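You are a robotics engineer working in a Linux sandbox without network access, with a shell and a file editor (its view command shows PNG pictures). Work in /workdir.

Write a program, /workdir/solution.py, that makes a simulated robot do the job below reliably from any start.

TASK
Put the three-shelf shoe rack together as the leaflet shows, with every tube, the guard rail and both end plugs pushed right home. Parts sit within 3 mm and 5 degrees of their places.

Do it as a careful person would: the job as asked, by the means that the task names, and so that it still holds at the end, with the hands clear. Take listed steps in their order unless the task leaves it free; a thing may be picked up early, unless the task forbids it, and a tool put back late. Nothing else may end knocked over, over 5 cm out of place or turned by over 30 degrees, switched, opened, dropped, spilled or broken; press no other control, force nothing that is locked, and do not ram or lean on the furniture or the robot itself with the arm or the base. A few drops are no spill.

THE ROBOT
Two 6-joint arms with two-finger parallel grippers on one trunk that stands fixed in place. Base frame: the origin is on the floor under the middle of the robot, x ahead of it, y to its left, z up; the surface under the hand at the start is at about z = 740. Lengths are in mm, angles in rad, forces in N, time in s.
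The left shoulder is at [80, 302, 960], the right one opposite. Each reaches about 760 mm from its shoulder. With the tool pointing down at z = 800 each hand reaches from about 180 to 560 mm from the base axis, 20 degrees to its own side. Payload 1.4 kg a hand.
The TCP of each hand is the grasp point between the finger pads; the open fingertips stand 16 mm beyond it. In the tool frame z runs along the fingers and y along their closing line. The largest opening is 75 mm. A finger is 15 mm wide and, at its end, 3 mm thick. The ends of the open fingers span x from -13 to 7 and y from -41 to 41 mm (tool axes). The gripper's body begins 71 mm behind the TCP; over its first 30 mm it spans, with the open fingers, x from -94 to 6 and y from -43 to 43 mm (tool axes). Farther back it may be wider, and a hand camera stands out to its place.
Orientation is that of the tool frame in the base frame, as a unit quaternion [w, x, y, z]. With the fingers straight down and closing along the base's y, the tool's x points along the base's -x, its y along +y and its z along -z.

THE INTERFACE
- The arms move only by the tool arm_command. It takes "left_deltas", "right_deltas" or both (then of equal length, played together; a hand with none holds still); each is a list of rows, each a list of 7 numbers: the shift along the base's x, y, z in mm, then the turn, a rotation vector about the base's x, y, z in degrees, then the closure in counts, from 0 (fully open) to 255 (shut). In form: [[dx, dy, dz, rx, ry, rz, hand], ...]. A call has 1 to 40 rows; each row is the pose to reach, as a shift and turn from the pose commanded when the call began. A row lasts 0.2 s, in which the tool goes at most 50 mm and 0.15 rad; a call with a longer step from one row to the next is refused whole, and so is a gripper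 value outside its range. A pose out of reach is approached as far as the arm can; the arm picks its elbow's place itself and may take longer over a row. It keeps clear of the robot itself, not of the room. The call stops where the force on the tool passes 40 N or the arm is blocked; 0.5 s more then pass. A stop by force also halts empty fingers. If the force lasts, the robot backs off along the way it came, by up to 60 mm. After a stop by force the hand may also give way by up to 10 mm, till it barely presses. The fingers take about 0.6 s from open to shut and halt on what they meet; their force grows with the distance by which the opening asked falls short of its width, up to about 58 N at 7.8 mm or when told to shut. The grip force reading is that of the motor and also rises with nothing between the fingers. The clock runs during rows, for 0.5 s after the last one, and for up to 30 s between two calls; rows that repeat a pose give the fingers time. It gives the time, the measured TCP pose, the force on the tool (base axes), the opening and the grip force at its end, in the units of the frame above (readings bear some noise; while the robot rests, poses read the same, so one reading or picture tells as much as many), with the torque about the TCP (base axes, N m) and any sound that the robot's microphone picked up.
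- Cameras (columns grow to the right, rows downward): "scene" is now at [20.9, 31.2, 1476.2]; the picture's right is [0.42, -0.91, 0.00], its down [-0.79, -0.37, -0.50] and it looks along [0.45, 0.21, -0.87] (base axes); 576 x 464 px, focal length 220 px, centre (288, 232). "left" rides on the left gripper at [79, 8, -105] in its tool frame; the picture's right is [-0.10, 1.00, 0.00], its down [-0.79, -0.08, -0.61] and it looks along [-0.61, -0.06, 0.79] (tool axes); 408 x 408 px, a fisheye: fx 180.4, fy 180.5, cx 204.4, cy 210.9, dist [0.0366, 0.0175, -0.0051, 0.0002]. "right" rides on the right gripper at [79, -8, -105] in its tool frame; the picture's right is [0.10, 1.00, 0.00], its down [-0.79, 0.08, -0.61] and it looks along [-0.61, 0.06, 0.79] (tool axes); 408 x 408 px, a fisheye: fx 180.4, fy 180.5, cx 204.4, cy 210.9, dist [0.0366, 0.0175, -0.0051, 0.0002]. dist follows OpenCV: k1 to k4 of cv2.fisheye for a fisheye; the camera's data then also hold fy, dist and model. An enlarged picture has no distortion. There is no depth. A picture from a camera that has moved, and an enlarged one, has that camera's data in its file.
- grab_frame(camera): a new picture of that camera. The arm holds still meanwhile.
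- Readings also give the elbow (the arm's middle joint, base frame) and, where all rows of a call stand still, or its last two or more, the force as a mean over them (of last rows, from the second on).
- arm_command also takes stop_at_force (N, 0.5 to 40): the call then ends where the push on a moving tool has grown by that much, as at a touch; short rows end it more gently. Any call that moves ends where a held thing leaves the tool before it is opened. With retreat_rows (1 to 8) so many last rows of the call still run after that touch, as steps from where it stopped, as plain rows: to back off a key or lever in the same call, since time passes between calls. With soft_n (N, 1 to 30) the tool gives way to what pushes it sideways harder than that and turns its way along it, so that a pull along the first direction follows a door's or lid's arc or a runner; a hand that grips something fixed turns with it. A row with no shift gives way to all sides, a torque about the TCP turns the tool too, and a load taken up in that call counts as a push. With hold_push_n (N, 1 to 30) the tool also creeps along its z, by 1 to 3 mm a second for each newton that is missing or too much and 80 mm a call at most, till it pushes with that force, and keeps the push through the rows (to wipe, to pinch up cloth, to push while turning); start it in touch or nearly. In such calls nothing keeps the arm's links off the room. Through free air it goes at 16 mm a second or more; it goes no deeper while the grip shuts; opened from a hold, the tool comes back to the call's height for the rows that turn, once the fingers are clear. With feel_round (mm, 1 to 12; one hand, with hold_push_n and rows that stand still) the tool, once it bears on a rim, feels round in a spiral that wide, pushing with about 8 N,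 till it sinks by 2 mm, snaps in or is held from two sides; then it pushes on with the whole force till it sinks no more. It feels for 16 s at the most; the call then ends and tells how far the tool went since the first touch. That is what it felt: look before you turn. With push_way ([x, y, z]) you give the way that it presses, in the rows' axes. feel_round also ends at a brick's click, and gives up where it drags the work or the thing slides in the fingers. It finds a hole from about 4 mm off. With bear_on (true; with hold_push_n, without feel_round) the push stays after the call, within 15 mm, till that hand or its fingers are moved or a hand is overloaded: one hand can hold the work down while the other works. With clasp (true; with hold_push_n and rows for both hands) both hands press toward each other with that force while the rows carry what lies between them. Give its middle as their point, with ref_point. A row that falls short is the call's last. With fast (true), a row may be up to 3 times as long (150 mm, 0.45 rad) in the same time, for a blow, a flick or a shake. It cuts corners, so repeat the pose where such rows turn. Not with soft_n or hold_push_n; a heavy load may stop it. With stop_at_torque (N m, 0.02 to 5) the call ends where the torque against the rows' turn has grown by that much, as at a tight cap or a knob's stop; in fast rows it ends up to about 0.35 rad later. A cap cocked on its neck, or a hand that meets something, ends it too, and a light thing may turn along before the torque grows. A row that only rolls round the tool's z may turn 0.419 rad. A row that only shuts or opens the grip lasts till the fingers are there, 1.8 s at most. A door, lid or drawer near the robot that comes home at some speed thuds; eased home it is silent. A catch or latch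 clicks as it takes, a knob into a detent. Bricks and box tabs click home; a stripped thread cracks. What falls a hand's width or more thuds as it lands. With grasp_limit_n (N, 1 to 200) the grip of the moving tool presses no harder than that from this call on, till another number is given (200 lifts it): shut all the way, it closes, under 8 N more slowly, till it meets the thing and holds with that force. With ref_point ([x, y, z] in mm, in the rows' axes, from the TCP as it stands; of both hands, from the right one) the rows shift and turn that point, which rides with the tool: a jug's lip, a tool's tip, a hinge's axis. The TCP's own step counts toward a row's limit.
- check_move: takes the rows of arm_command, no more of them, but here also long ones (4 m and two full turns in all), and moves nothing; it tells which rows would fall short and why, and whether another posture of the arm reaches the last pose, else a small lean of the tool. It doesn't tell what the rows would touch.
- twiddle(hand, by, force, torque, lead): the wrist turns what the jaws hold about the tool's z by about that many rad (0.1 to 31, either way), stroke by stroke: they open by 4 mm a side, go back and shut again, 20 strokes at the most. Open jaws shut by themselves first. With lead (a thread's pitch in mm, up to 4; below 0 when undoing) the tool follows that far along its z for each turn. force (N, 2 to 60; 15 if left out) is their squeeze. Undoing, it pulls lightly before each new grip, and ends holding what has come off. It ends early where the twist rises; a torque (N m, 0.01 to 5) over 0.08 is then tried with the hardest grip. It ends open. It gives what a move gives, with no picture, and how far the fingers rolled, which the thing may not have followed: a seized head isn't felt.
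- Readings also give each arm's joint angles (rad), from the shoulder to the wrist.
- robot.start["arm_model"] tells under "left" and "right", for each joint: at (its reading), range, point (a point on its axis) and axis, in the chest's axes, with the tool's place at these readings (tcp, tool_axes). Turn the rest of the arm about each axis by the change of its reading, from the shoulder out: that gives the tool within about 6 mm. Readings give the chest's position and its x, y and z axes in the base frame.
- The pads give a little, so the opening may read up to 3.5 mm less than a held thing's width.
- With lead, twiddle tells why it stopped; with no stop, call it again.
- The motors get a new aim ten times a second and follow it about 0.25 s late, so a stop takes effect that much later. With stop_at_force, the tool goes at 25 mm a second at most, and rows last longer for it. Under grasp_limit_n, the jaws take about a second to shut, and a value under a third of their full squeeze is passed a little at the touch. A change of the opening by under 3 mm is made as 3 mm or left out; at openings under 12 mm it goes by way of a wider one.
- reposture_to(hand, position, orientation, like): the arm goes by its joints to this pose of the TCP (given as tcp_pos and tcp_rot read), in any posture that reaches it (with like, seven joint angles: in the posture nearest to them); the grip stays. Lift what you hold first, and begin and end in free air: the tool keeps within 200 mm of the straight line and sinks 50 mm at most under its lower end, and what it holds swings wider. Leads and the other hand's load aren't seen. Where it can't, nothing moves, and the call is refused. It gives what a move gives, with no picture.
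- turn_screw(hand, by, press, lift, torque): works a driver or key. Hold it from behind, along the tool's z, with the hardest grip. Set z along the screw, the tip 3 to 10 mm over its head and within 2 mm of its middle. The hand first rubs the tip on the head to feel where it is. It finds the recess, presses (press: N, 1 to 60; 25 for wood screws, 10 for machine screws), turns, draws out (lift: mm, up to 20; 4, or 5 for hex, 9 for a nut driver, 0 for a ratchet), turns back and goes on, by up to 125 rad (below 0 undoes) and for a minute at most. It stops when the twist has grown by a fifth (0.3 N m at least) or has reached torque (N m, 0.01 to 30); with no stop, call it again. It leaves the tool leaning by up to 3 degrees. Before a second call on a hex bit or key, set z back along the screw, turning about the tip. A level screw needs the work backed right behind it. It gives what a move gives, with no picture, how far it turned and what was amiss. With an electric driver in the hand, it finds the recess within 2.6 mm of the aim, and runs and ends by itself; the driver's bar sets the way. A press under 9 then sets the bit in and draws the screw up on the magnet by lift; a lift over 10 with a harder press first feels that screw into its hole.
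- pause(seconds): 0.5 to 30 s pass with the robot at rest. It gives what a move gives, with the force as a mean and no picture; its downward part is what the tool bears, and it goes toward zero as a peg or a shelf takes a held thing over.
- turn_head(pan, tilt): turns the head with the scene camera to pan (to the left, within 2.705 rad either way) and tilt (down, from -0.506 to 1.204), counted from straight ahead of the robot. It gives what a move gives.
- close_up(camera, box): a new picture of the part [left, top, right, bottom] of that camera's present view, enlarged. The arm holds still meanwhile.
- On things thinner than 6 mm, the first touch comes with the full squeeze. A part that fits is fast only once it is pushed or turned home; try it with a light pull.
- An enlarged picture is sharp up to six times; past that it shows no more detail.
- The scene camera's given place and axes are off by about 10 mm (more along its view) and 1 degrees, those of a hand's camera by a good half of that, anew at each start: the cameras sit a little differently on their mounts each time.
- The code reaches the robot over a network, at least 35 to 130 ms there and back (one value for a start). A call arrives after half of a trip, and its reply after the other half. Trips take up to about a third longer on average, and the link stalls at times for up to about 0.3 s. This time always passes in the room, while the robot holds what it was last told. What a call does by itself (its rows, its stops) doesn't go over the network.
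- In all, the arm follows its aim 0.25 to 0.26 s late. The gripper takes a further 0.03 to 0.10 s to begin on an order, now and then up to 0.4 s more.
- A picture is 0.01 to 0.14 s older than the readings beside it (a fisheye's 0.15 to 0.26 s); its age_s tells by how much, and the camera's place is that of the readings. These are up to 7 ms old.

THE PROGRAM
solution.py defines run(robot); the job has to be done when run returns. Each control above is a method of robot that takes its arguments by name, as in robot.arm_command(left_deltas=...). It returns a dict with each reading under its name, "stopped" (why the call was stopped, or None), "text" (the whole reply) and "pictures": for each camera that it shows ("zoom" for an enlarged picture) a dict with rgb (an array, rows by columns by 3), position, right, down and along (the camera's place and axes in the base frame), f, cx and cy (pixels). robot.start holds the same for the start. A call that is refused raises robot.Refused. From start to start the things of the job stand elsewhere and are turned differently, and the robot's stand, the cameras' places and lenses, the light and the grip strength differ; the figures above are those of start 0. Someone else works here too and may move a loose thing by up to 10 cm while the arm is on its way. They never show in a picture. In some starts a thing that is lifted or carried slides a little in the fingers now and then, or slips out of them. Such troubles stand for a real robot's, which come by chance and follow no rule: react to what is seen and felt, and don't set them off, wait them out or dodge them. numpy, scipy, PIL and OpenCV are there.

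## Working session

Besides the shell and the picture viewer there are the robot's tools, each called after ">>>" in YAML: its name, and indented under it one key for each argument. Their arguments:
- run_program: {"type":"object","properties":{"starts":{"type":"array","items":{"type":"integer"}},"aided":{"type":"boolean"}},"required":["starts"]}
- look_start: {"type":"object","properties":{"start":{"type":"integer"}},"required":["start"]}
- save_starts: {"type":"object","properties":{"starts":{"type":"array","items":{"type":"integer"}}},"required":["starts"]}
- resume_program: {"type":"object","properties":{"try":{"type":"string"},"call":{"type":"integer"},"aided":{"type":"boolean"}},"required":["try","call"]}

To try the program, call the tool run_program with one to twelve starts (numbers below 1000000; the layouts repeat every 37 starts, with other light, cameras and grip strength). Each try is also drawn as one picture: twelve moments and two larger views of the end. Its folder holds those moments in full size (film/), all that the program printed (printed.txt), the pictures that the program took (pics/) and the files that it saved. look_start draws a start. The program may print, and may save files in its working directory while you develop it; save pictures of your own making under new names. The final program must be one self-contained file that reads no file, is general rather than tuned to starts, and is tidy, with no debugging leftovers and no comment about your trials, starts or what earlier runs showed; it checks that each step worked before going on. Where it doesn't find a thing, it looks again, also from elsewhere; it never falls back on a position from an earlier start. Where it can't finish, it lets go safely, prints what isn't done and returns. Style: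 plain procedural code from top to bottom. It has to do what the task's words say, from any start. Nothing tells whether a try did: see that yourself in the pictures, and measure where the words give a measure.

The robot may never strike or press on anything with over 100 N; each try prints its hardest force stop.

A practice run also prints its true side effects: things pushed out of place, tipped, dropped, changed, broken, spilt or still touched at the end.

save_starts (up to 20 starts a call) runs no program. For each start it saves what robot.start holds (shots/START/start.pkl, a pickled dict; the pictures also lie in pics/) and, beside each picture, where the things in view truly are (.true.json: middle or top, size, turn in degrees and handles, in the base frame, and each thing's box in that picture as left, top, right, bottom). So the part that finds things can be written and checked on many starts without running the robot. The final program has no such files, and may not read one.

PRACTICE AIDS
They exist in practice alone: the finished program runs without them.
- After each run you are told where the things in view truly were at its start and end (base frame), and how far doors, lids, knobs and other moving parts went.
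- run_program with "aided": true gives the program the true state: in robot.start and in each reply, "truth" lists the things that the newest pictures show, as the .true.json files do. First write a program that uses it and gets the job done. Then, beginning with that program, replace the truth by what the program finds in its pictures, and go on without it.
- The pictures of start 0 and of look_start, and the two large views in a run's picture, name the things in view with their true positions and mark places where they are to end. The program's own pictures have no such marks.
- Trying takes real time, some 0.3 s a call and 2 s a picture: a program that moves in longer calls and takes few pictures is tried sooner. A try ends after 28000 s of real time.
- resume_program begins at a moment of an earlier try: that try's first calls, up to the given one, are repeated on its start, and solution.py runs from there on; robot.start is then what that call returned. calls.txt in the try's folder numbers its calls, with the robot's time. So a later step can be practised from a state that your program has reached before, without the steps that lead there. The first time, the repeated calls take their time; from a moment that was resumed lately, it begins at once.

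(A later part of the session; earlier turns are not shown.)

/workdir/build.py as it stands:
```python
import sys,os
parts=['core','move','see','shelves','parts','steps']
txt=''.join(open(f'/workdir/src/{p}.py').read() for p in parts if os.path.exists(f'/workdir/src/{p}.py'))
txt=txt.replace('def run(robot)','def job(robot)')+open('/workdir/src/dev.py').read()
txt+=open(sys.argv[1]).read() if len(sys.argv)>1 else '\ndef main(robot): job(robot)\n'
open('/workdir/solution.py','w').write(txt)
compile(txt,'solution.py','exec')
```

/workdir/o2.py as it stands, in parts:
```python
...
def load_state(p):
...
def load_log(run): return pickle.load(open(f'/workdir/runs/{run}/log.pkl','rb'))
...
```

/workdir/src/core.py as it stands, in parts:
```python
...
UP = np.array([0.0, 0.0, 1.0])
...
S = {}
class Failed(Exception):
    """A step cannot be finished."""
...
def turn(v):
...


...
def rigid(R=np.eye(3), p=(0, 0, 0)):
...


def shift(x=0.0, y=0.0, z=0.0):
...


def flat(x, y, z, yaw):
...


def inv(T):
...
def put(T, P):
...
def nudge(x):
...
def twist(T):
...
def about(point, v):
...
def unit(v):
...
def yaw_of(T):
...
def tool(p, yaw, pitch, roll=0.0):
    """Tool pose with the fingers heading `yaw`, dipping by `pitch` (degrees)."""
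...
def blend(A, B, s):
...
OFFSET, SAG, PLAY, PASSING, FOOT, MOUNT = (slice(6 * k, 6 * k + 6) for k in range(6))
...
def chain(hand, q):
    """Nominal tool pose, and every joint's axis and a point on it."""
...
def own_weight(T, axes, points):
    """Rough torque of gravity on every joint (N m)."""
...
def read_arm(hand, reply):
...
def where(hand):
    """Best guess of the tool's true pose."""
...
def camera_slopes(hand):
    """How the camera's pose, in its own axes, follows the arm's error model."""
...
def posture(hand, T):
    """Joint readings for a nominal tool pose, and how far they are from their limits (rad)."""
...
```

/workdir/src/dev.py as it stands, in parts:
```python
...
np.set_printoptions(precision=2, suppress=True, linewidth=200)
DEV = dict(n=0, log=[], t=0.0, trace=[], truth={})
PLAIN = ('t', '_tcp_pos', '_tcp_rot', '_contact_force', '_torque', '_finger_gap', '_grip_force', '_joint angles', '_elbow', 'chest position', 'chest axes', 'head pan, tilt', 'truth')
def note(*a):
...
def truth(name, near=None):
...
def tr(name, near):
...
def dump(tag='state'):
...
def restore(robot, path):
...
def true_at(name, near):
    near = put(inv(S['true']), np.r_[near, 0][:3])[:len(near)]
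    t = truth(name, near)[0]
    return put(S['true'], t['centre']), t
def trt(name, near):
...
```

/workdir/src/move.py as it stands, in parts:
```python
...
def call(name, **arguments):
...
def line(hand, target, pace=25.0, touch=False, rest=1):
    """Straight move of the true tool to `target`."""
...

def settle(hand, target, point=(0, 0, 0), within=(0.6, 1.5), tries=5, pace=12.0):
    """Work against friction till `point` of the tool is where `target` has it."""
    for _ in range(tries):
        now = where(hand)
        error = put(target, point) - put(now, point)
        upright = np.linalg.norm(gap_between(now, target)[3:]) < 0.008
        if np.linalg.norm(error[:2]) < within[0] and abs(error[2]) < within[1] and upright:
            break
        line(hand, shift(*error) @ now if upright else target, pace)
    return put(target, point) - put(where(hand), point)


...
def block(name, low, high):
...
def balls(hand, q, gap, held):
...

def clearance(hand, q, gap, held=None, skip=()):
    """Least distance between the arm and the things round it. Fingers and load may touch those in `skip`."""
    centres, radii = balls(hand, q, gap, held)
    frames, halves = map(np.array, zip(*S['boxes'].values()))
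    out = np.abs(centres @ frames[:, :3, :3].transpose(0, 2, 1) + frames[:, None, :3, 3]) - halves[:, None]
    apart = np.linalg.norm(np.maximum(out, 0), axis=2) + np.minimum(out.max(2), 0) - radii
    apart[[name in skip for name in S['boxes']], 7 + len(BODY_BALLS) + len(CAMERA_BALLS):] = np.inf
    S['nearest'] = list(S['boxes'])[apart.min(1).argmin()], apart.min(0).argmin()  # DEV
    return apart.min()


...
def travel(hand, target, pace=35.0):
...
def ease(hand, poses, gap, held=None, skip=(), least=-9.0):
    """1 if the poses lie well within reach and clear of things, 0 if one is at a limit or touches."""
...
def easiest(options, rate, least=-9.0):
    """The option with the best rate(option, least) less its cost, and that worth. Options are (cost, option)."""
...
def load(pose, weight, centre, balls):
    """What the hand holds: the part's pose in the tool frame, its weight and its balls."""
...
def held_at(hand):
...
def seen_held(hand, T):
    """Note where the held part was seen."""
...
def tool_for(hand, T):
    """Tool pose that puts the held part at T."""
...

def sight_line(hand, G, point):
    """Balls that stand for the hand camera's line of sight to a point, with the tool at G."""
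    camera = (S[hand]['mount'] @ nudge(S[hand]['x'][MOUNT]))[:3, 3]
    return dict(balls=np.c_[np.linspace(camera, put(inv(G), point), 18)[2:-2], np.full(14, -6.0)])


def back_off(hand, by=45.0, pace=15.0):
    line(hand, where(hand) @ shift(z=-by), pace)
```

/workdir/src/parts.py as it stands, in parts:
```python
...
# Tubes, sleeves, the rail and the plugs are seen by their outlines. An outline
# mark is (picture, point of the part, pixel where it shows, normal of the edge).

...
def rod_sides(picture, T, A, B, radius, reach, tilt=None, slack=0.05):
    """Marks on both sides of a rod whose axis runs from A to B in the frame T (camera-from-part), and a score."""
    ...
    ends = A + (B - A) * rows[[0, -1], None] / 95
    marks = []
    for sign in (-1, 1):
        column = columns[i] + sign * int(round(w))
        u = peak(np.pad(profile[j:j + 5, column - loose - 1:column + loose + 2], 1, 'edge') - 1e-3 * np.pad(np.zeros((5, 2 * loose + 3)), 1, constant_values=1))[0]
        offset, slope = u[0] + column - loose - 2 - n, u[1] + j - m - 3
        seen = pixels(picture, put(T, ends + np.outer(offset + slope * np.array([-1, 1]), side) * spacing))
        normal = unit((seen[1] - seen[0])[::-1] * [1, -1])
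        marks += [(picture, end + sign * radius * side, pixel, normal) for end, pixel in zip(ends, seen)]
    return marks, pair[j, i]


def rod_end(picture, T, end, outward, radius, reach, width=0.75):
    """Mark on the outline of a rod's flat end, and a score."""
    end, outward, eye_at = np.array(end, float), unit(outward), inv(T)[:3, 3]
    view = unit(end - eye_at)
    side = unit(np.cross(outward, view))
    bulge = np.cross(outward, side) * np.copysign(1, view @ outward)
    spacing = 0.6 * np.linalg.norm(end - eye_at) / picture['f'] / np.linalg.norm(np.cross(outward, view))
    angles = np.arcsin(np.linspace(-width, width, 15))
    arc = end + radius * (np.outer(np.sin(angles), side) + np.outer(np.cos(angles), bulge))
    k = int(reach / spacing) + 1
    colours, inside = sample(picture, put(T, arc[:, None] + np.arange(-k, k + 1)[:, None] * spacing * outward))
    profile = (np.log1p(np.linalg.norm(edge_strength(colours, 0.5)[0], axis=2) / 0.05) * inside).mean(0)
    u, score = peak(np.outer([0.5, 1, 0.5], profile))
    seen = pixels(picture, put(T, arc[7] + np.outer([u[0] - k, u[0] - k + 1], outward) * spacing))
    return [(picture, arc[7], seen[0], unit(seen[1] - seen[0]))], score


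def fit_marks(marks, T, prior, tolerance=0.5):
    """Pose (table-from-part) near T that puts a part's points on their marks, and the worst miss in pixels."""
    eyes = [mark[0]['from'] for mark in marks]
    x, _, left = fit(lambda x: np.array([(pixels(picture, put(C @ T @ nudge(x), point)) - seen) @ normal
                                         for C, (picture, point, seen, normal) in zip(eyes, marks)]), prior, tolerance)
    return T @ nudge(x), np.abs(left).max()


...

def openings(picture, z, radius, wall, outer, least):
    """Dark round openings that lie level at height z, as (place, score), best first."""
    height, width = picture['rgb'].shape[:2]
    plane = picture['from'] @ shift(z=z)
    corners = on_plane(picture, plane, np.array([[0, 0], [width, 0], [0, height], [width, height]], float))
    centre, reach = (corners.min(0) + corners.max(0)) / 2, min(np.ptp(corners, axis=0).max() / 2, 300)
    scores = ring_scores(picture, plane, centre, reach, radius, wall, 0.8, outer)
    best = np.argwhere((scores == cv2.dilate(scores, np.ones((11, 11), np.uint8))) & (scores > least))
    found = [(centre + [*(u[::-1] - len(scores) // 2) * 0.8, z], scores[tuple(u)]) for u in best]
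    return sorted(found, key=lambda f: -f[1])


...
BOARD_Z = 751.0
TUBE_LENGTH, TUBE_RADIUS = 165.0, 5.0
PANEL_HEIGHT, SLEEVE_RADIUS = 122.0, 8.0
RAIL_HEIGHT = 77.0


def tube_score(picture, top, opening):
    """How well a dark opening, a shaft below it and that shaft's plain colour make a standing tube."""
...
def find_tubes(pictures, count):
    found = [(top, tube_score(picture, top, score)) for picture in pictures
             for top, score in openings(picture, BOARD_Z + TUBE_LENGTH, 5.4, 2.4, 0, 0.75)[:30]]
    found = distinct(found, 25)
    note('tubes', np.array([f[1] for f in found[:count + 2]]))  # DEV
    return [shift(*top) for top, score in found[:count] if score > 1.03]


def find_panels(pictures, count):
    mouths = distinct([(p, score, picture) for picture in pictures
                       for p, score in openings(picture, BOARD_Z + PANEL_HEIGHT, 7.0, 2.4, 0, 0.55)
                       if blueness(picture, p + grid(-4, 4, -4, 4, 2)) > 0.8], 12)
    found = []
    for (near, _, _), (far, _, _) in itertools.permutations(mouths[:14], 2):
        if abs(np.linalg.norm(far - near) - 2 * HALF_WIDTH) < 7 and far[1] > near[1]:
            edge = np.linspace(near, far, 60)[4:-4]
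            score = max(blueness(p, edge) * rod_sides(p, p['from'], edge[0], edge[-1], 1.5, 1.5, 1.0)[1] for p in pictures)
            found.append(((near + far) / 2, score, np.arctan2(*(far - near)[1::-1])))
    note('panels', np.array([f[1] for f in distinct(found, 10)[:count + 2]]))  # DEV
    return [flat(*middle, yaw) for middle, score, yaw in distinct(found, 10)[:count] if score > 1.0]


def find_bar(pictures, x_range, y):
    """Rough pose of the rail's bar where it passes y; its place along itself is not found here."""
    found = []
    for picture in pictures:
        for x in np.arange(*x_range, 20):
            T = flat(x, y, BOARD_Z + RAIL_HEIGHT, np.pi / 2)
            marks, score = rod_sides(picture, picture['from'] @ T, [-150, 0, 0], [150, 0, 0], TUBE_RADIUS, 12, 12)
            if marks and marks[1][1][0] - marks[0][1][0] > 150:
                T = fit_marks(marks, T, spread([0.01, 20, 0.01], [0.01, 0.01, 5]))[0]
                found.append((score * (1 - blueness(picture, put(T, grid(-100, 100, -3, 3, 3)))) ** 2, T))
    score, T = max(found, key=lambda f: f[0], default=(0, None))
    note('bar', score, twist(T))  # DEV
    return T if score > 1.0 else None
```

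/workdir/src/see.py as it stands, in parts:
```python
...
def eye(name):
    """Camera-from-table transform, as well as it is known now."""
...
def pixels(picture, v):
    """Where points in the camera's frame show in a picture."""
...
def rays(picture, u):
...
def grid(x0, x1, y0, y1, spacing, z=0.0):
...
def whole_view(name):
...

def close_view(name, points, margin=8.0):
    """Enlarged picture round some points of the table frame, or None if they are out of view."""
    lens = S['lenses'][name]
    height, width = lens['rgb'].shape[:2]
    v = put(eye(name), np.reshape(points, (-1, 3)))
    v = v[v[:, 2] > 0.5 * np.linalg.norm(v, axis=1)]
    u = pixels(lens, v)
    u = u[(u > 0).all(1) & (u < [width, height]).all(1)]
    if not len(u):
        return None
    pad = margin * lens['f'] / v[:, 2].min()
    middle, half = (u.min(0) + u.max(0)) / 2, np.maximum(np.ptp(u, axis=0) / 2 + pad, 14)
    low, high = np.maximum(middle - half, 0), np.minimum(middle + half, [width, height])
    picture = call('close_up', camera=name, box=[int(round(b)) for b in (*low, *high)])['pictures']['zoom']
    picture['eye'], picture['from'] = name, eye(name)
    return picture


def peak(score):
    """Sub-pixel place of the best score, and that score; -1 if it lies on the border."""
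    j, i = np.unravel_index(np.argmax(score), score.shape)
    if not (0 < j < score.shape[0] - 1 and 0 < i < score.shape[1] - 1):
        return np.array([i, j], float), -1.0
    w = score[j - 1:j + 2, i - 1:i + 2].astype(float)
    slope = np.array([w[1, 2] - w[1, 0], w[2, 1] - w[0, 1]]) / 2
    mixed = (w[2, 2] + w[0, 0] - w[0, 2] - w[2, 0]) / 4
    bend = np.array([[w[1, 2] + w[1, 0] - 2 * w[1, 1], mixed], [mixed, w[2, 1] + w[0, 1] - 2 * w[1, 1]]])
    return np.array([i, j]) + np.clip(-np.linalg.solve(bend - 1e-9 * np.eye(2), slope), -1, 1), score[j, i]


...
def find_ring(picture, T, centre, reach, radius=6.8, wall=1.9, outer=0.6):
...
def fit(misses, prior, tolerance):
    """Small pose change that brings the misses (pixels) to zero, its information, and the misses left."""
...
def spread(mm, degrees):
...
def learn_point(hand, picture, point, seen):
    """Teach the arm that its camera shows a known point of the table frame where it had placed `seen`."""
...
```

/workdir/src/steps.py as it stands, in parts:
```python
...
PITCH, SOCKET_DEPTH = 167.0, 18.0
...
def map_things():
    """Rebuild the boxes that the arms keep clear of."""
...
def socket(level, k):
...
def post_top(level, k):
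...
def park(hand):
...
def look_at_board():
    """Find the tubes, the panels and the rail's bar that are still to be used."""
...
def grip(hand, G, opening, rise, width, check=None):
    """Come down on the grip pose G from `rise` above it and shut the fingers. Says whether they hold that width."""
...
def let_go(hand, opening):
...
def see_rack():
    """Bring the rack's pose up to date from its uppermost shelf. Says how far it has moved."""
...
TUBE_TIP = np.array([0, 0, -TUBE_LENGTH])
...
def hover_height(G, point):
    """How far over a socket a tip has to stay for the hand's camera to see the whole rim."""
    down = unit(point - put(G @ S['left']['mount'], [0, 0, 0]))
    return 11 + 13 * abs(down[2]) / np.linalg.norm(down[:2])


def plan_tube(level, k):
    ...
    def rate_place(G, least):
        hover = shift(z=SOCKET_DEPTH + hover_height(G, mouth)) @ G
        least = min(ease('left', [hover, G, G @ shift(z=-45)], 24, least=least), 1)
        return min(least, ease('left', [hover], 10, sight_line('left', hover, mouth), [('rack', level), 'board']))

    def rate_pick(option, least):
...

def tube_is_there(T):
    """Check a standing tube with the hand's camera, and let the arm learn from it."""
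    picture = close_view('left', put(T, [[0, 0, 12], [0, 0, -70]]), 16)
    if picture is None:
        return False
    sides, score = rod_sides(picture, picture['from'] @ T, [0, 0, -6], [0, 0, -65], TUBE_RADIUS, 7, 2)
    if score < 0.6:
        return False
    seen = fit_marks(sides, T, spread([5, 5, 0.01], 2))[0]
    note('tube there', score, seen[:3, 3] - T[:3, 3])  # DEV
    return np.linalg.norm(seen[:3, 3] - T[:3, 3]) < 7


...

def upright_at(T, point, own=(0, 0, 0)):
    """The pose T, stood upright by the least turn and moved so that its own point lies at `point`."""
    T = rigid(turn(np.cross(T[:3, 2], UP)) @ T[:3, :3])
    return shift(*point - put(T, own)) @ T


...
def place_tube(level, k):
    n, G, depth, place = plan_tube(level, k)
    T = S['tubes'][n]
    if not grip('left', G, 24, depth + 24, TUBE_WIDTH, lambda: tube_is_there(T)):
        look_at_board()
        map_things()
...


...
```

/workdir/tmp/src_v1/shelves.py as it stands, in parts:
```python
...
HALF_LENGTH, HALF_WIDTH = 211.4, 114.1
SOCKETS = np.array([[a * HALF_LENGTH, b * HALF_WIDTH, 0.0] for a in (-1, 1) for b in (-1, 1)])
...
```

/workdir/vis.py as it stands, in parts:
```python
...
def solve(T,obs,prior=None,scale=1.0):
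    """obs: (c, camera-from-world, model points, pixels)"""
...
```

View /workdir/tmp/a.png

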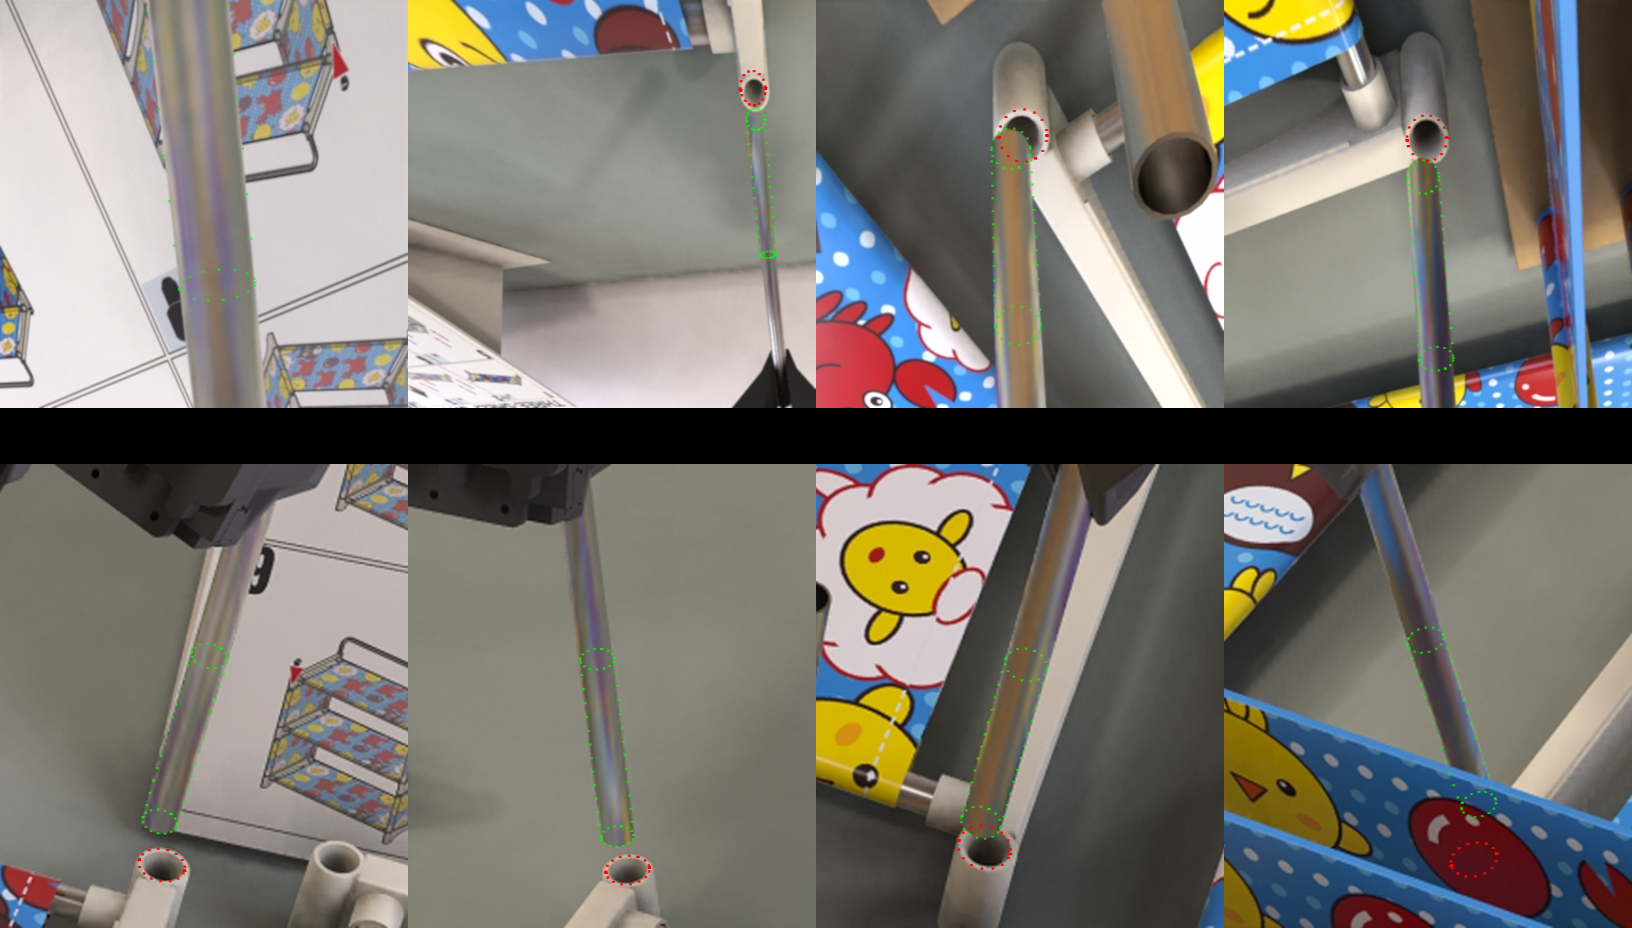

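```bash
cd /workdir; cat > tmp/t.py <<'E'
exec(open('/workdir/o2.py').read())
load_state('024_start7/end.pkl');L=S['lenses']['left']
for e in load_log('024_start7'):
    if e['name']=='close_up' and e['args']['camera']=='left' and e['n']>70:
        b=e['args']['box'];p=e['pic'];c=np.array([[b[0],b[1]],[b[2],b[1]],[b[0],b[3]],[b[2],b[3]],[(b[0]+b[2])/2,b[1]],[(b[0]+b[2])/2,b[3]]],float);r=rays(L,c);r=r[:,:2]/r[:,2:]
        print(e['n'],b,'pin',r.min(0),r.max(0),'got',np.array([-p['cx'],-p['cy'],408-p['cx'],408-p['cy']])/p['f'],round(p['f']))
rows=[]
for run in ('023_start0','023_start3','023_start7','023_start8','023_start16','024_start7'):
    load_state(run+'/end.pkl');log=load_log(run);h='left';cmd=None;qprev=None
    for e in log:
        if 'rows' not in e or h+'_deltas' not in e['rows']: continue
        if cmd is None: cmd=e['cmd0'][h]; qprev=posture(h,cmd)[0]
        r=np.array(e['rows'][h+'_deltas']);cmd=rigid(turn(np.radians(r[3:6]))@cmd[:3,:3],cmd[:3,3]+r[:3])
        S[h]['q']=None;read_arm(h,e['r']);q=S[h]['q'];qc=posture(h,cmd)[0]
        rows.append((run,e['n'],qc-q,q-qprev,own_weight(*chain(h,q)),e['r']['left_finger_gap']));qprev=q
pickle.dump(rows,open('/workdir/tmp/lag.pkl','wb'))
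for r in rows:
    if r[0]=='024_start7' and 80<r[1]<150 and np.abs(r[3]).max()>1e-4: print(r[1],(r[2]*1000).round(0),(r[3]*1000).round(0),r[4][1:5].round(1))
E
python3 tmp/t.py
```

```text
83 [165, 47, 226, 206] pin [-0.29 -1.22] [ 0.16 -0.03] got [-0.66 -1.22  0.53 -0.03] 341
94 [161, 66, 219, 124] pin [-0.3  -1.01] [ 0.1  -0.52] got [-0.35 -1.01  0.15 -0.52] 825
109 [163, 50, 226, 211] pin [-0.31 -1.19] [0.16 0.  ] got [-0.67 -1.19  0.52  0.  ] 343
116 [149, 0, 224, 130] pin [-0.54 -2.07] [ 0.18 -0.48] got [-2.14 -2.14  0.18  0.18] 175
128 [176, 102, 221, 208] pin [-0.18 -0.68] [ 0.1  -0.02] got [-0.37 -0.68  0.3  -0.02] 613
136 [179, 76, 219, 152] pin [-0.17 -0.9 ] [ 0.1  -0.34] got [-0.32 -0.9   0.25 -0.34] 723
150 [171, 83, 219, 208] pin [-0.22 -0.84] [ 0.1  -0.02] got [-0.47 -0.84  0.35 -0.02] 494
160 [172, 44, 219, 140] pin [-0.24 -1.25] [ 0.11 -0.41] got [-0.49 -1.25  0.35 -0.41] 485
81 [ -6.  -1. -10.  10.  -3.  -4.] [-3. -3.  6.  0. -0.  0.] [2.7 5.6 1.  0. ]
82 [ 3.  6.  2. -6.  1. -3.] [ 1478.   -67.   858. -1304.     5.    54.] [2.4 5.7 1.4 0. ]
84 [  2.   7.  -3. -13.   2.  -7.] [ -5.  28.   0. -12.  -5. -17.] [2.5 5.6 1.4 0. ]
85 [ 2.  1. -0. -5.  0.  3.] [ -0.  -0.  -5. -14.   0.   1.] [2.5 5.7 1.4 0. ]
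86 [-0.  3. -1. -1. -1.  5.] [ 1. -5.  9.  8. -0.  0.] [2.5 5.6 1.4 0. ]
87 [ 3.  5. -5.  1.  6.  5.] [  2.   4. -11.   6.   2.   0.] [2.5 5.7 1.4 0. ]
88 [  2.   4.   5. -10.  -0.   7.] [  -3.  235.  141. -377.   -4.   -0.] [3.2 4.5 1.4 0. ]
89 [ 4. -5.  2.  8. -0.  5.] [ -2.   9.   4. -18.  -0.   2.] [3.3 4.5 1.4 0. ]
90 [ 1. -5. -7.  4. -2.  4.] [  -1. -161.  -80.  241.    0.   -0.] [2.8 5.3 1.4 0. ]
91 [ -0.   1. -12.   7.  -2.   4.] [   5. -206. -522.  730.    5.    2.] [2.2 6.2 1.4 0. ]
92 [  0.  11. -12.  10.  -8.  -4.] [  247.  1563. -1414.  -152.  -209.   -96.] [13.3  6.2  1.4  0. ]
96 [ 2.  8. -2. -7. -1.  7.] [ -2.  20.  47. -75. -11.   5.] [13.3  6.2  1.4  0. ]
97 [ 0. -9. -6. -8.  1.  7.] [ -0.  -2.   9. -18.  14.   3.] [13.3  6.2  1.4  0. ]
98 [  3.  14. -18.   4.   4.   4.] [  0.   0. -10.   4.  -1.   4.] [13.3  6.2  1.4  0. ]
99 [ 2. -5. -3. -4.  4.  6.] [ 2.  0.  0. -5.  1. -2.] [13.3  6.2  1.4  0. ]
100 [  3. -10.  -3.  -5.   5.   4.] [  0.  -4.  28. -18.  -0.   2.] [13.3  6.2  1.4  0. ]
101 [  3.  10. -11.   2.   5.   5.] [ -0.   1. -17.  15.   0.   0.] [13.3  6.2  1.4  0. ]
102 [ 3.  5.  1. -2. -1. -3.] [  1.  27.  29. -57.  -5.  -4.] [13.4  6.1  1.4  0. ]
103 [ 1. 15.  7. -5. -3. -1.] [  1.   8.  17. -38.   0.  -3.] [13.4  6.1  1.4  0. ]
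104 [ 0.  5. -3. -7. -2. -2.] [-1.  2. -9. 10. -0.  0.] [13.4  6.1  1.4  0. ]
105 [-0.  5. -2. -5. -2.  0.] [ 0. -0. -0. -1. -0. -2.] [13.4  6.1  1.4  0. ]
106 [-2. -8. -0. -1. -1. -4.] [ -19. -215.  342. -123.  -19.   -8.] [12.3  6.   1.4  0. ]
108 [-1. -5.  4. -6.  6.  9.] [  -78. -1255.  1424.  -129.   236.   102.] [ 2.7  5.6  1.4 -0. ]
110 [-2.  4.  0. -3.  3.  5.] [   1.  227.  148. -382.    5.    9.] [ 3.3  4.5  1.4 -0. ]
111 [ 2. -0. -5. 13.  7.  3.] [ -5.   5.   6. -16.  -4.   2.] [ 3.3  4.5  1.4 -0. ]
112 [ 3. -9. -3. -1.  6.  1.] [  -5. -164.  -79.  243.   -5.   -0.] [2.8 5.3 1.4 0. ]
113 [ 1.  1. -7. -0.  1. -4.] [  13. -199. -530.  736.   11.   -2.] [ 2.3  6.2  1.4 -0. ]
114 [ -0.  10. -16.  13.  -0.  -2.] [ -529.  1548. -1395.  -150.  -241.  -127.] [13.2  6.2  1.4  0. ]
118 [-3.  2. -1. -8. -8.  7.] [ -3.   9.  40. -50.  -6.  12.] [13.3  6.2  1.4  0. ]
119 [ -1. -15.   3.  -8.   0.   5.] [ -5.  -5.   7. -23. -15.   5.] [13.2  6.2  1.4  0.1]
120 [ -1. -14.   7. -12.  -0.   2.] [-1. -4. 11. -7.  0. -0.] [13.2  6.2  1.4  0. ]
121 [ 1.  5. 10. -6.  3. -1.] [  4.  21.  31. -58.  12.  -5.] [13.3  6.1  1.4  0. ]
122 [ 2.  8. 13. -6. -5.  6.] [  3.  13.  20. -41.   2.   0.] [13.3  6.1  1.4  0. ]
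123 [ 0.  2. -2. -1. -0.  4.] [-0. -1.  3. -4.  0. -0.] [13.3  6.1  1.4  0. ]
124 [ 1.  2. -1. -1. -0.  4.] [-0. -0. -1. -0.  0. -0.] [13.3  6.1  1.4  0. ]
125 [ -1. -12.   5.  -3.  -0.  -1.] [ -22. -209.  331. -120.  -20.  -12.] [12.2  6.   1.4  0. ]
127 [ 1.  4. -1.  2.  5.  4.] [ 704. -770.  608.  893.  275.  129.] [ 6.3  5.5  0.8 -0. ]
129 [ 2.  4.  4. -3.  2.  0.] [   2.   63.  157. -218.   -6.   -7.] [ 6.5  5.2  0.8 -0. ]
130 [ 1.  2.  6. -4.  3. -1.] [-2.  2. -0.  0. -1. -2.] [ 6.5  5.2  0.8 -0. ]
131 [ 1.  2.  4. -1.  1. -3.] [-0. -0.  2. -3.  1.  2.] [ 6.5  5.2  0.8 -0. ]
132 [ -0.  -4. -11.   8.  -1.   1.] [ -2. -47. -86. 132.   0.  -4.] [ 6.4  5.4  0.8 -0. ]
133 [-2.  2. -2.  1. -2.  0.] [  -1.   35. -654.  622.    9.   13.] [ 6.5  5.3  0.8 -0. ]
134 [ 2. -3. -2. -3.  0.  1.] [ 135.  482. -141. -334.  -14.    1.] [10.4  5.6  0.7 -0. ]
138 [-2. -5.  1. -0.  1. -3.] [  -3.  -37.  114. -136.    9.   -8.] [10.2  5.6  0.8 -0. ]
139 [-1.  7. -2.  4.  1.  8.] [ -4.  16.   8.  -2. -12.   0.] [10.3  5.6  0.8 -0. ]
140 [-1.  5. -6.  1. -1.  0.] [ -2.   4. -11.  14.   1.  -2.] [10.3  5.6  0.8 -0. ]
141 [ 3. -9. -1.  0.  7.  8.] [  3.  -6.   8. -15.   6.   5.] [10.3  5.6  0.8 -0. ]
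142 [ 3. -7.  1. -3.  8.  8.] [ 3. -8.  9. -2.  0.  4.] [10.2  5.6  0.8 -0. ]
143 [ 1.  7.  3. -4.  4. -3.] [  3.  16.  50. -63.   5.   0.] [10.3  5.6  0.8 -0. ]
144 [ -1.  14.  20. -26.  -3.  -3.] [ -1.   4.  22. -28.  -0.   0.] [10.3  5.6  0.8 -0. ]
145 [ 0.  6. -4.  2.  0. -0.] [-1. -1. -2.  2.  0. -0.] [10.3  5.6  0.8 -0. ]
147 [-1. -8. -3.  2. -0. -1.] [  -1. -103.    5.  103.    0.   -0.] [ 9.7  5.6  0.8 -0. ]
148 [-0. -8. -3.  2.  0.  1.] [-1. -0. -0.  0. -0. -2.] [ 9.7  5.6  0.8 -0. ]
149 [ 2. -5. -1.  2.  2.  2.] [   5. -548.  753. -442.    8.   10.] [ 5.5  5.7  1.1 -0. ]
```

```bash
cd /workdir; python3 - <<'E'
s=open('src/see.py').read()
i=s.index('def close_view');j=s.index('def peak')
s=s[:i]+'''def close_view(name, points, margin=8.0):
    """Enlarged picture round some points of the table frame, or None if they are out of view."""
    lens = S['lenses'][name]
    size = np.array(lens['rgb'].shape[1::-1])
    v = put(eye(name), np.reshape(points, (-1, 3)))
    v = v[v[:, 2] > 0.42 * np.linalg.norm(v, axis=1)]
    u = pixels(lens, v)
    u = u[(u > 0).all(1) & (u < size).all(1)]
    if not len(u):
        return None
    pad = margin * lens['f'] / (v[:, 2] if name == 'scene' else np.linalg.norm(v, axis=1)).min()
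    middle, half = (u.min(0) + u.max(0)) / 2, np.maximum(np.ptp(u, axis=0) / 2 + pad, 14)
    border = 0 if name == 'scene' else 7
    low, high = np.maximum(middle - half, border), np.minimum(middle + half, size - border)
    picture = call('close_up', camera=name, box=[int(round(b)) for b in (*low, *high)])['pictures']['zoom']
    picture['eye'], picture['from'] = name, eye(name)
    return picture


'''+s[j:]
open('src/see.py','w').write(s)

s=open('src/move.py').read()
s=s.replace('''def clearance(hand''','''def distances(points):
    """Distance of every point (columns) from every box (rows); negative inside."""
    frames, halves = map(np.array, zip(*S['boxes'].values()))
    out = np.abs(points @ frames[:, :3, :3].transpose(0, 2, 1) + frames[:, None, :3, 3]) - halves[:, None]
    return np.linalg.norm(np.maximum(out, 0), axis=2) + np.minimum(out.max(2), 0)


def clearance(hand''')
s=s.replace('''    frames, halves = map(np.array, zip(*S['boxes'].values()))
    out = np.abs(centres @ frames[:, :3, :3].transpose(0, 2, 1) + frames[:, None, :3, 3]) - halves[:, None]
    apart = np.linalg.norm(np.maximum(out, 0), axis=2) + np.minimum(out.max(2), 0) - radii
''','''    apart = distances(centres) - radii
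''')
s=s.replace("within=(0.6, 1.5), tries=5, pace=12.0","within=(0.8, 2.0), tries=4, pace=12.0").replace("[3:]) < 0.008","[3:]) < 0.012")
s=s.replace("        line(hand, shift(*error) @ now if upright else target, pace)","        line(hand, shift(*(0.85 * error)) @ now if upright else blend(now, target, 0.9), min(pace, 0.5 + np.linalg.norm(error) / 2))")
i=s.index('def sight_line');j=s.index('def back_off')
s=s[:i]+'''def in_sight(hand, G, point, skip=()):
    """1 if the hand's camera has a good view of a point with the tool at G, 0 if it barely shows."""
    C = G @ S[hand]['mount'] @ nudge(S[hand]['x'][MOUNT])
    aside = np.degrees(np.arccos(unit(put(inv(C), point))[2]))
    apart = distances(np.linspace(C[:3, 3], point, 30)[2:-4])[[name not in skip for name in S['boxes']]]
    return min(1, (62 - aside) / 5, (apart.min() - 3) / 8)


'''+s[j:]
open('src/move.py','w').write(s)

s=open('src/parts.py').read()
s=s.replace("# mark is (picture, point of the part, pixel where it shows, normal of the edge).","# mark is (picture, point of the part, pixel where it shows, normal of the edge in\n# mm per pixel). A belief is a part's pose and its covariance, in the part's axes.")
s=s.replace('''        marks += [(picture, end + sign * radius * side, pixel, normal) for end, pixel in zip(ends, seen)]
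''','''        size = (pixels(picture, put(T, ends + side)) - pixels(picture, put(T, ends))) @ normal
        marks += [(picture, end + sign * radius * side, pixel, normal / s) for end, pixel, s in zip(ends, seen, size)]
''')
s=s.replace("    return [(picture, arc[7], seen[0], unit(seen[1] - seen[0]))], score","    return [(picture, arc[7], seen[0], unit(seen[1] - seen[0]) * put(T, end)[2] / picture['f'] * abs(put(T, view + eye_at)[2]))], score")
i=s.index('def fit_marks');j=s.index('def openings')
s=s[:i]+'''def take_marks(belief, marks, tolerance=0.3):
    """Work marks into a belief, unless they are at odds with it."""
    T, prior = belief['T'], belief['cov']
    x, information, left = fit(lambda x: np.array([(pixels(picture, put(picture['from'] @ T @ nudge(x), point)) - seen) @ normal
                                                   for picture, point, seen, normal in marks]), prior, tolerance)
    surprise = x @ np.linalg.solve(prior, x) + left @ left / tolerance ** 2
    DEV['marks'].append((DEV['n'], [(m[0].get('n'), m[2]) for m in marks]))  # DEV
    DEV['last'] = f'{surprise:.0f}'  # DEV
    if surprise > 20:
        return False
    belief.update(T=T @ nudge(x), cov=np.linalg.inv(information + np.linalg.inv(prior)))
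    return True


def point_doubt(belief, point):
    """Covariance of a point of the part, in the part's axes."""
    J = np.c_[np.eye(3), np.cross(np.eye(3), point).T]
    return J @ belief['cov'] @ J.T


def unhidden(picture, points, skip):
    """Which points of the table frame are hidden neither by things nor by the left arm."""
    towards = inv(picture['from'])[:3, 3] - points
    length = np.minimum(np.linalg.norm(towards, axis=1, keepdims=True) - 25, 400)
    along = points[:, None] + (towards / np.linalg.norm(towards, axis=1, keepdims=True) * length)[:, None] * np.linspace(0.04, 1, 60)[:, None]
    free = distances(along.reshape(-1, 3))[[name not in skip and name != 'board' for name in S['boxes']]].min(0) > 1
    if picture['eye'] != 'left':
        centres, radii = balls('left', S['left']['q'], S['left']['gap'], None)
        free &= (np.linalg.norm(along.reshape(-1, 1, 3) - centres, axis=2) > radii).all(1)
    return free.reshape(len(points), -1).all(1)


def see_sides(belief, picture, A, B, radius, skip=(), least=0.7):
    points = np.linspace(A, B, 16)
    points = points[unhidden(picture, put(belief['T'], points), skip)] if picture else points[:0]
    if len(points) < 5:
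        return False
    T, A, B = picture['from'] @ belief['T'], points[0], points[-1]
    side = unit(np.cross(B - A, A - inv(T)[:3, 3]))
    reach = 1.5 + 3 * np.sqrt(max(side @ point_doubt(belief, p) @ side for p in (A, B)))
    lever = np.cross((B - A) / 2, side)
    marks, score = rod_sides(picture, T, A, B, radius, reach, 0.7 + 3 * np.sqrt(lever @ belief['cov'][3:, 3:] @ lever))
    DEV['last'] = '-'  # DEV
    used = score > least and take_marks(belief, marks)
    DEV['sees'].append(f"{picture['eye']} sides {score:.1f} s{DEV['last']}{'' if used else ' NO'}")  # DEV
    return used


def see_end(belief, picture, end, outward, radius, skip=(), least=1.0):
    if not picture or not unhidden(picture, put(belief['T'], [end + 5 * np.asarray(outward)]), skip)[0]:
        return False
    T = picture['from'] @ belief['T']
    view = unit(end - inv(T)[:3, 3])
    normal = (outward - view * (view @ outward)) / (1 - (view @ outward) ** 2)
    marks, score = rod_end(picture, T, end, outward, radius, 1.5 + 3 * np.sqrt(normal @ point_doubt(belief, end) @ normal))
    DEV['last'] = '-'  # DEV
    used = score > least and take_marks(belief, marks)
    DEV['sees'].append(f"{picture['eye']} end {score:.1f} s{DEV['last']}{'' if used else ' NO'}")  # DEV
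    return used


def see_mouth(belief, picture, centre, kind, skip=()):
    """Work a round opening that faces up the part's z into a belief."""
    if not picture or not unhidden(picture, put(belief['T'], [centre + 3 * UP]), skip)[0]:
        return False
    radius, wall, outer, least = kind
    T = picture['from'] @ belief['T']
    view = unit(centre - inv(T)[:3, 3])
    onto = (np.eye(3) - np.outer(view, UP) / view[2])[:2]
    reach = 2 + 3 * np.sqrt(np.linalg.eigvalsh(onto @ point_doubt(belief, centre) @ onto.T).max())
    seen, score = find_ring(picture, T, centre, min(reach, 40), radius, wall, outer)
    marks = [(picture, np.array(centre, float), pixels(picture, put(T, seen)), normal * put(T, seen)[2] / picture['f']) for normal in np.eye(2)]
    DEV['last'] = '-'  # DEV
    used = score > least and take_marks(belief, marks)
    DEV['sees'].append(f"{picture['eye']} mouth {score:.2f} s{DEV['last']}{'' if used else ' NO'}")  # DEV
    return used


def carried(cov, X):
    """A pose covariance in the axes of one frame, as it is in the frame X (given in the first)."""
    R, p = inv(X)[:3, :3], inv(X)[:3, 3]
    A = np.block([[R, np.cross(p, R.T).T], [np.zeros((3, 3)), R]])
    return A @ cov @ A.T


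def held_belief(hand, mm, degrees):
    """Belief about the held part, which may have shifted and turned in the fingers by so much (tool axes)."""
    return dict(T=held_at(hand), cov=carried(spread(mm, degrees), S[hand]['held']['pose']))


def add_arm_doubt(belief, hand):
    """Widen a belief that rests on a hand's camera by how well that camera's place is known."""
    H = camera_slopes(hand)
    belief['cov'] = belief['cov'] + carried(3 * H @ S[hand]['cov'] @ H.T, eye(hand) @ belief['T'])


def sight_mouth(hand, picture, point, kind):
    """Let the arm learn from an opening whose place is known."""
    seen, score = find_ring(picture, picture['from'], point, 7, *kind[:3]) if picture else (point, 0)
    DEV['sees'].append(f"sight {score:.2f} {seen - point}")  # DEV
    if score > kind[3]:
        learn_point(hand, picture, point, seen)
    return score > kind[3]


'''+s[j:]
s=s.replace("def openings(picture, z, radius, wall, outer, least):","def openings(picture, z, radius, wall, outer, least):")
s=s.replace("RAIL_HEIGHT = 77.0\n","RAIL_HEIGHT = 77.0\n# Round openings: radius and width of the rim, weight of its outer edge, least score.\nSOCKET_MOUTH, TUBE_MOUTH, SLEEVE_MOUTH = (6.8, 1.9, 0.25, 0.6), (5.4, 2.4, 0, 0.7), (7.0, 2.2, 0.15, 0.5)\n")
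s=s.replace("openings(picture, BOARD_Z + TUBE_LENGTH, 5.4, 2.4, 0, 0.75)","openings(picture, BOARD_Z + TUBE_LENGTH, *TUBE_MOUTH)").replace("openings(picture, BOARD_Z + PANEL_HEIGHT, 7.0, 2.4, 0, 0.55)","openings(picture, BOARD_Z + PANEL_HEIGHT, *SLEEVE_MOUTH)")
s=s.replace('''                T = fit_marks(marks, T, spread([0.01, 20, 0.01], [0.01, 0.01, 5]))[0]
''','''                belief = dict(T=T, cov=spread([0.01, 20, 0.01], [0.01, 0.01, 5]))
                take_marks(belief, marks)
                T = belief['T']
''')
open('src/parts.py','w').write(s)

s=open('src/steps.py').read()
s=s.replace("    return 11 + 13 * abs(down[2])","    return 8 + 17 * abs(down[2])")
s=s.replace('''        least = min(ease('left', [hover, G, G @ shift(z=-45)], 24, least=least), 1)
        return min(least, ease('left', [hover], 10, sight_line('left', hover, mouth), [('rack', level), 'board']))
''','''        sight = 0.7 + 0.3 * max(-1, in_sight('left', hover, mouth, [('rack', level), 'board']))
        return min(ease('left', [hover, G, G @ shift(z=-45)], 24, least=least), 1) * sight if sight > least else -9
''')
i=s.index('def tube_is_there');j=s.index('def upright_at')
s=s[:i]+'''def rod_is_there(T, radius, skip):
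    """Check a standing tube or sleeve (its top at T) with the hand's camera, and let the arm learn from it."""
    picture = close_view('left', put(T, [[0, 0, 6], [0, 0, -55]]), 14)
    belief = dict(T=T, cov=spread(2.2, [1.5, 1.5, 0.01]))
    there = see_sides(belief, picture, [0, 0, -6], [0, 0, -60], radius, skip)
    if there and see_end(belief, picture, np.zeros(3), UP, radius, skip):
        learn_point('left', picture, T[:3, 3], belief['T'][:3, 3])
    told('there', belief, T)  # DEV
    return there


def see_tube_over(level, k):
    """Measure the held tube against a socket, with the hand's camera and the scene camera."""
    T, mouth, skip = held_at('left'), socket(level, k), [('rack', level)]
    near = close_view('left', [mouth - 3 * UP, put(T, [0, 0, -115])], 12)
    far = close_view('scene', [mouth, put(T, [0, 0, -60])], 18)
    sight_mouth('left', near, mouth, SOCKET_MOUTH)
    belief = held_belief('left', [3, 2, 3], [0.5, 2, 0.5])
    T = belief['T']  # DEV
    seen = see_sides(belief, near, [0, 0, -155], [0, 0, -112], TUBE_RADIUS, skip)
    see_end(belief, near, TUBE_TIP, -UP, TUBE_RADIUS, skip)
    add_arm_doubt(belief, 'left')
    seen |= see_sides(belief, far, [0, 0, -155], [0, 0, -60], TUBE_RADIUS, skip)
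    see_end(belief, far, TUBE_TIP, -UP, TUBE_RADIUS, skip)
    told('tube', belief, T, TUBE_TIP)  # DEV
    seen_held('left', belief['T'])
    return seen


'''+s[j:]
s=s.replace("lambda: tube_is_there(T)","lambda: rod_is_there(T, TUBE_RADIUS, [('tube', n)])")
s+='''

# ---------------------------------------------------------------- the panels

PANEL_LOAD = 0.6, np.array([0, 0, -60.0]), np.insert(grid(-112, 112, -112, -10, 17).reshape(-1, 3)[:, [0, 2, 1]], 3, 10, axis=1)
NEAR_SLEEVE, FAR_SLEEVE = np.array([-HALF_WIDTH, 0, 0]), np.array([HALF_WIDTH, 0, 0])
SLEEVE_DOWN = np.array([0, 0, -PANEL_HEIGHT])
SLEEVE_WIDTH = (12.0, 17.0)


def end_sockets(level, end):
    """The near and the far socket at one end of a shelf."""
    return sorted((k for k in range(4) if SOCKETS[k, 0] * end > 0), key=lambda k: socket(level, k)[0])


def see_posts(level, ks):
    """Where the tops of some standing tubes are; None for one that is not seen."""
    tops = []
    for k in ks:
        T = post_top(level, k)
        picture = close_view('scene', put(T, [[0, 0, 0], [0, 0, -40]]), 20)
        belief = dict(T=T, cov=spread([2, 2, 0.05], 0.01))
        tops.append(belief['T'][:3, 3] if see_mouth(belief, picture, np.zeros(3), TUBE_MOUTH, [('post', level, k)]) else None)
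        told('post', belief, T)  # DEV
    return tops


def panel_between(near, far):
    """Pose of an upright panel whose sleeves' lower ends are at these points."""
    return flat(*(near + far) / 2 - SLEEVE_DOWN, np.arctan2(*(far - near)[1::-1]))


def see_standing_panel(n):
    """Exact pose of a panel on the board, which may lean, or None."""
    T, skip = S['panels'][n], [('panel', k) for k in range(4)]
    picture = close_view('scene', put(T, [NEAR_SLEEVE, FAR_SLEEVE, NEAR_SLEEVE + SLEEVE_DOWN]), 20)
    belief = dict(T=T, cov=spread([2, 2, 0.5], [4, 0.1, 1]))
    seen = [see_mouth(belief, picture, sleeve, SLEEVE_MOUTH, skip) for sleeve in (NEAR_SLEEVE, FAR_SLEEVE)]
    see_sides(belief, picture, NEAR_SLEEVE - 12 * UP, NEAR_SLEEVE - 100 * UP, SLEEVE_RADIUS, list(S['boxes']))
    told('standing', belief, T)  # DEV
    return belief['T'] if all(seen) else None


def plan_panel(seat):
    """Which panel to take, and the tool's pose in its frame, for a panel that is to sit at `seat`."""
    hover = shift(z=TUBE_LENGTH - SOCKET_DEPTH + 28) @ seat
    front = min(T[0, 3] for T in S['panels'])

    def rate(option, least):
        n, G = option
        T, skip = S['panels'][n], [('panel', k) for k in range(4)]
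        placing = ease('left', [hover @ G, seat @ G, seat @ G @ shift(z=-45)], 26, skip=[name for name in S['boxes'] if name[0] == 'post'], least=least)
        return min(placing, ease('left', [T @ G, shift(z=40) @ T @ G, shift(z=150) @ T @ G], 26, skip=skip, least=least)) if placing > least else -9

    best, worth = easiest([((T[0, 3] - front) / 200 + abs(pitch - 45) / 300, (n, tool(NEAR_SLEEVE - 13 * UP, 0, pitch)))
                           for n, T in enumerate(S['panels']) for pitch in range(15, 75, 5)], rate, -0.3)
    if best is None:
        raise Failed('no panel can be brought to the rack')
    note('plan panel', best[0], np.degrees(np.arcsin(-best[1][2, 2])), worth)  # DEV
    return best


def see_panel_over(near, level):
    """Measure the held panel against the top of the near tube."""
    T, skip = held_at('left'), [name for name in S['boxes'] if name[0] == 'post']
    close = close_view('left', [near, put(T, NEAR_SLEEVE - 60 * UP)], 14)
    whole = close_view('scene', put(T, [NEAR_SLEEVE - 30 * UP, FAR_SLEEVE, NEAR_SLEEVE + SLEEVE_DOWN, FAR_SLEEVE + SLEEVE_DOWN]), 25)
    sight_mouth('left', close, near, TUBE_MOUTH)
    belief = held_belief('left', [2.5, 2, 2.5], [1, 1.5, 1])
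    T = belief['T']  # DEV
    see_sides(belief, close, NEAR_SLEEVE - 115 * UP, NEAR_SLEEVE - 60 * UP, SLEEVE_RADIUS, skip)
    see_end(belief, close, NEAR_SLEEVE + SLEEVE_DOWN, -UP, SLEEVE_RADIUS, skip)
    add_arm_doubt(belief, 'left')
    seen = see_mouth(belief, whole, FAR_SLEEVE, SLEEVE_MOUTH, skip)
    for sleeve in (NEAR_SLEEVE, FAR_SLEEVE):
        see_sides(belief, whole, sleeve - 115 * UP, sleeve - 12 * UP, SLEEVE_RADIUS, skip)
    see_end(belief, whole, NEAR_SLEEVE + SLEEVE_DOWN, -UP, SLEEVE_RADIUS, skip)
    told('panel', belief, T, NEAR_SLEEVE + SLEEVE_DOWN, FAR_SLEEVE + SLEEVE_DOWN)  # DEV
    seen_held('left', belief['T'])
    return seen


def slide_panel_on(level, near, far):
    """Thread the held panel's sleeves over two tubes, the near one first. Says whether it went down."""
    level_pose = panel_between(near, far)
    tilted = about(near, level_pose[:3, 1] * -0.03) @ level_pose
    for _ in range(3):
        see_panel_over(near, level)
        tip = put(S['left']['held']['pose'], NEAR_SLEEVE + SLEEVE_DOWN)
        line('left', tool_for('left', shift(z=6) @ tilted), 8)
        e = settle('left', tool_for('left', shift(z=4) @ tilted), tip, within=(0.6, 2))
        note('panel above', e, put(held_at('left'), FAR_SLEEVE + SLEEVE_DOWN) - far)  # DEV
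        for depth, pose in ((6, tilted), (25, level_pose)):
            line('left', tool_for('left', shift(z=-depth) @ pose), 3, touch=True)
            note('panel down', depth, put(held_at('left'), NEAR_SLEEVE + SLEEVE_DOWN) - near, put(held_at('left'), FAR_SLEEVE + SLEEVE_DOWN) - far)  # DEV
        close_view('scene', put(held_at('left'), [NEAR_SLEEVE, FAR_SLEEVE, NEAR_SLEEVE + SLEEVE_DOWN, FAR_SLEEVE + SLEEVE_DOWN]), 25)  # DEV
        if put(held_at('left'), [NEAR_SLEEVE + SLEEVE_DOWN, FAR_SLEEVE + SLEEVE_DOWN])[:, 2].max() < near[2] - 15:
            return True
        line('left', tool_for('left', shift(z=28) @ level_pose), 8)
    return False


def place_panel(level, end):
    park('left')
    see_rack()
    ks = end_sockets(level, end)
    near, far = see_posts(level, ks)
    seat = panel_between(*[socket(level, k) for k in ks])
    n, G = plan_panel(seat)
    T = see_standing_panel(n)
    if T is None or not grip('left', T @ G, 26, 38, SLEEVE_WIDTH, lambda: rod_is_there(T @ shift(*NEAR_SLEEVE), SLEEVE_RADIUS, [('panel', k) for k in range(4)])):
        look_at_board()
        map_things()
        return False
    S['left']['held'] = load(inv(where('left')) @ T, *PANEL_LOAD)
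    del S['panels'][n]
    map_things()
    line('left', shift(z=35) @ T @ G, 10)
    line('left', shift(z=150) @ T @ G, 25)
    travel('left', tool_for('left', shift(z=28) @ panel_between(near, far)))
    if not slide_panel_on(level, near, far):
        raise Failed('a panel does not go over its tubes')
    line('left', tool_for('left', shift(z=-3) @ seat), 15, touch=True)
    note('panel seated', put(held_at('left'), [NEAR_SLEEVE + SLEEVE_DOWN, FAR_SLEEVE + SLEEVE_DOWN]) - [socket(level, k) for k in ks])  # DEV
    let_go('left', 26)
    S['walls'].append((level, end))
    map_things()
    back_off('left')
    return True


def place_panels(level):
    for end in sorted((-1, 1), key=lambda end: put(S['rack'][level], [end, 0, 0])[1]):
        for _ in range(3):
            if place_panel(level, end):
                break
'''
open('src/steps.py','w').write(s)
s=open('src/dev.py').read()
s=s.replace("trace=[], truth={})","trace=[], truth={}, sees=[], marks=[], last='')")
s+='''def told(tag, belief, T, *points):
    points = points or [np.zeros(3)]
    note(tag, '|'.join(DEV['sees']), 'turn', np.degrees(twist(inv(T) @ belief['T'])[3:]), *[f"moved {put(belief['T'], p) - put(T, p)} sd {np.sqrt(np.diag(point_doubt(belief, p))).round(1)}" for p in points])
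    DEV['sees'] = []
    if DEV['log']: DEV['log'][-1].setdefault('told', []).append((tag, belief['T'], T))
def check(tag):
    park('left'); whole_view('scene')
    if DEV['truth'] and 'true' in S:
        for T in S['rack']: note('shelf', T[:3, 3] - 19 * UP, np.degrees(yaw_of(T))); trt('shelf', T[:3, 3] - 19 * UP)
        for level, k in S['posts'][-4:]: note('post', level, k, true_at('tube', socket(level, k) + 64 * UP)[0] - socket(level, k) - 64 * UP)
        for level, end in S['walls'][-2:]: trt('panel', put(S['rack'][level], [end * HALF_LENGTH, 0, 61]))
    dump(tag); note('CHECK', tag, 'at call', DEV['n'])
'''
s=s.replace("near = put(inv(S['true']), np.r_[near, 0][:3])[:len(near)]\n    t = truth(name, near)[0]","near = put(inv(S['true']), np.r_[near, 0][:3])[:len(near)]\n    t = (truth(name, near) + [dict(name='none', centre=[0, 0, 0], yaw=0, tilt=0, foot_top_z=0)])[0]")
open('src/dev.py','w').write(s)
E
cat > e14.py <<'E'
def main(robot):
    restore(robot, '/workdir/runs/024_start7/tubes0.pkl')
    place_panels(0); check('panels0')
E
python3 build.py e14.py; cat > tr.sh <<'E'
#!/bin/bash
# tr.sh run-prefix [grep -v pattern]
for d in /workdir/runs/$1*; do echo == $(basename $d); grep -v "see_shelf\|search\|locate\|stops so far: [0-9]*'\]$${2:+\|$2}" $d/trace.txt | sed 's/np.float64//g; s/  */ /g' | cut -c1-${W:-330}; done
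E
sed -i 's/\\\]\$\${2/\\]${2/' tr.sh; chmod +x tr.sh; cat tr.sh
```

```text
#!/bin/bash
# tr.sh run-prefix [grep -v pattern]
for d in /workdir/runs/$1*; do echo == $(basename $d); grep -v "see_shelf\|search\|locate\|stops so far: [0-9]*'\]${2:+\|$2}" $d/trace.txt | sed 's/np.float64//g; s/  */ /g' | cut -c1-${W:-330}; done
```

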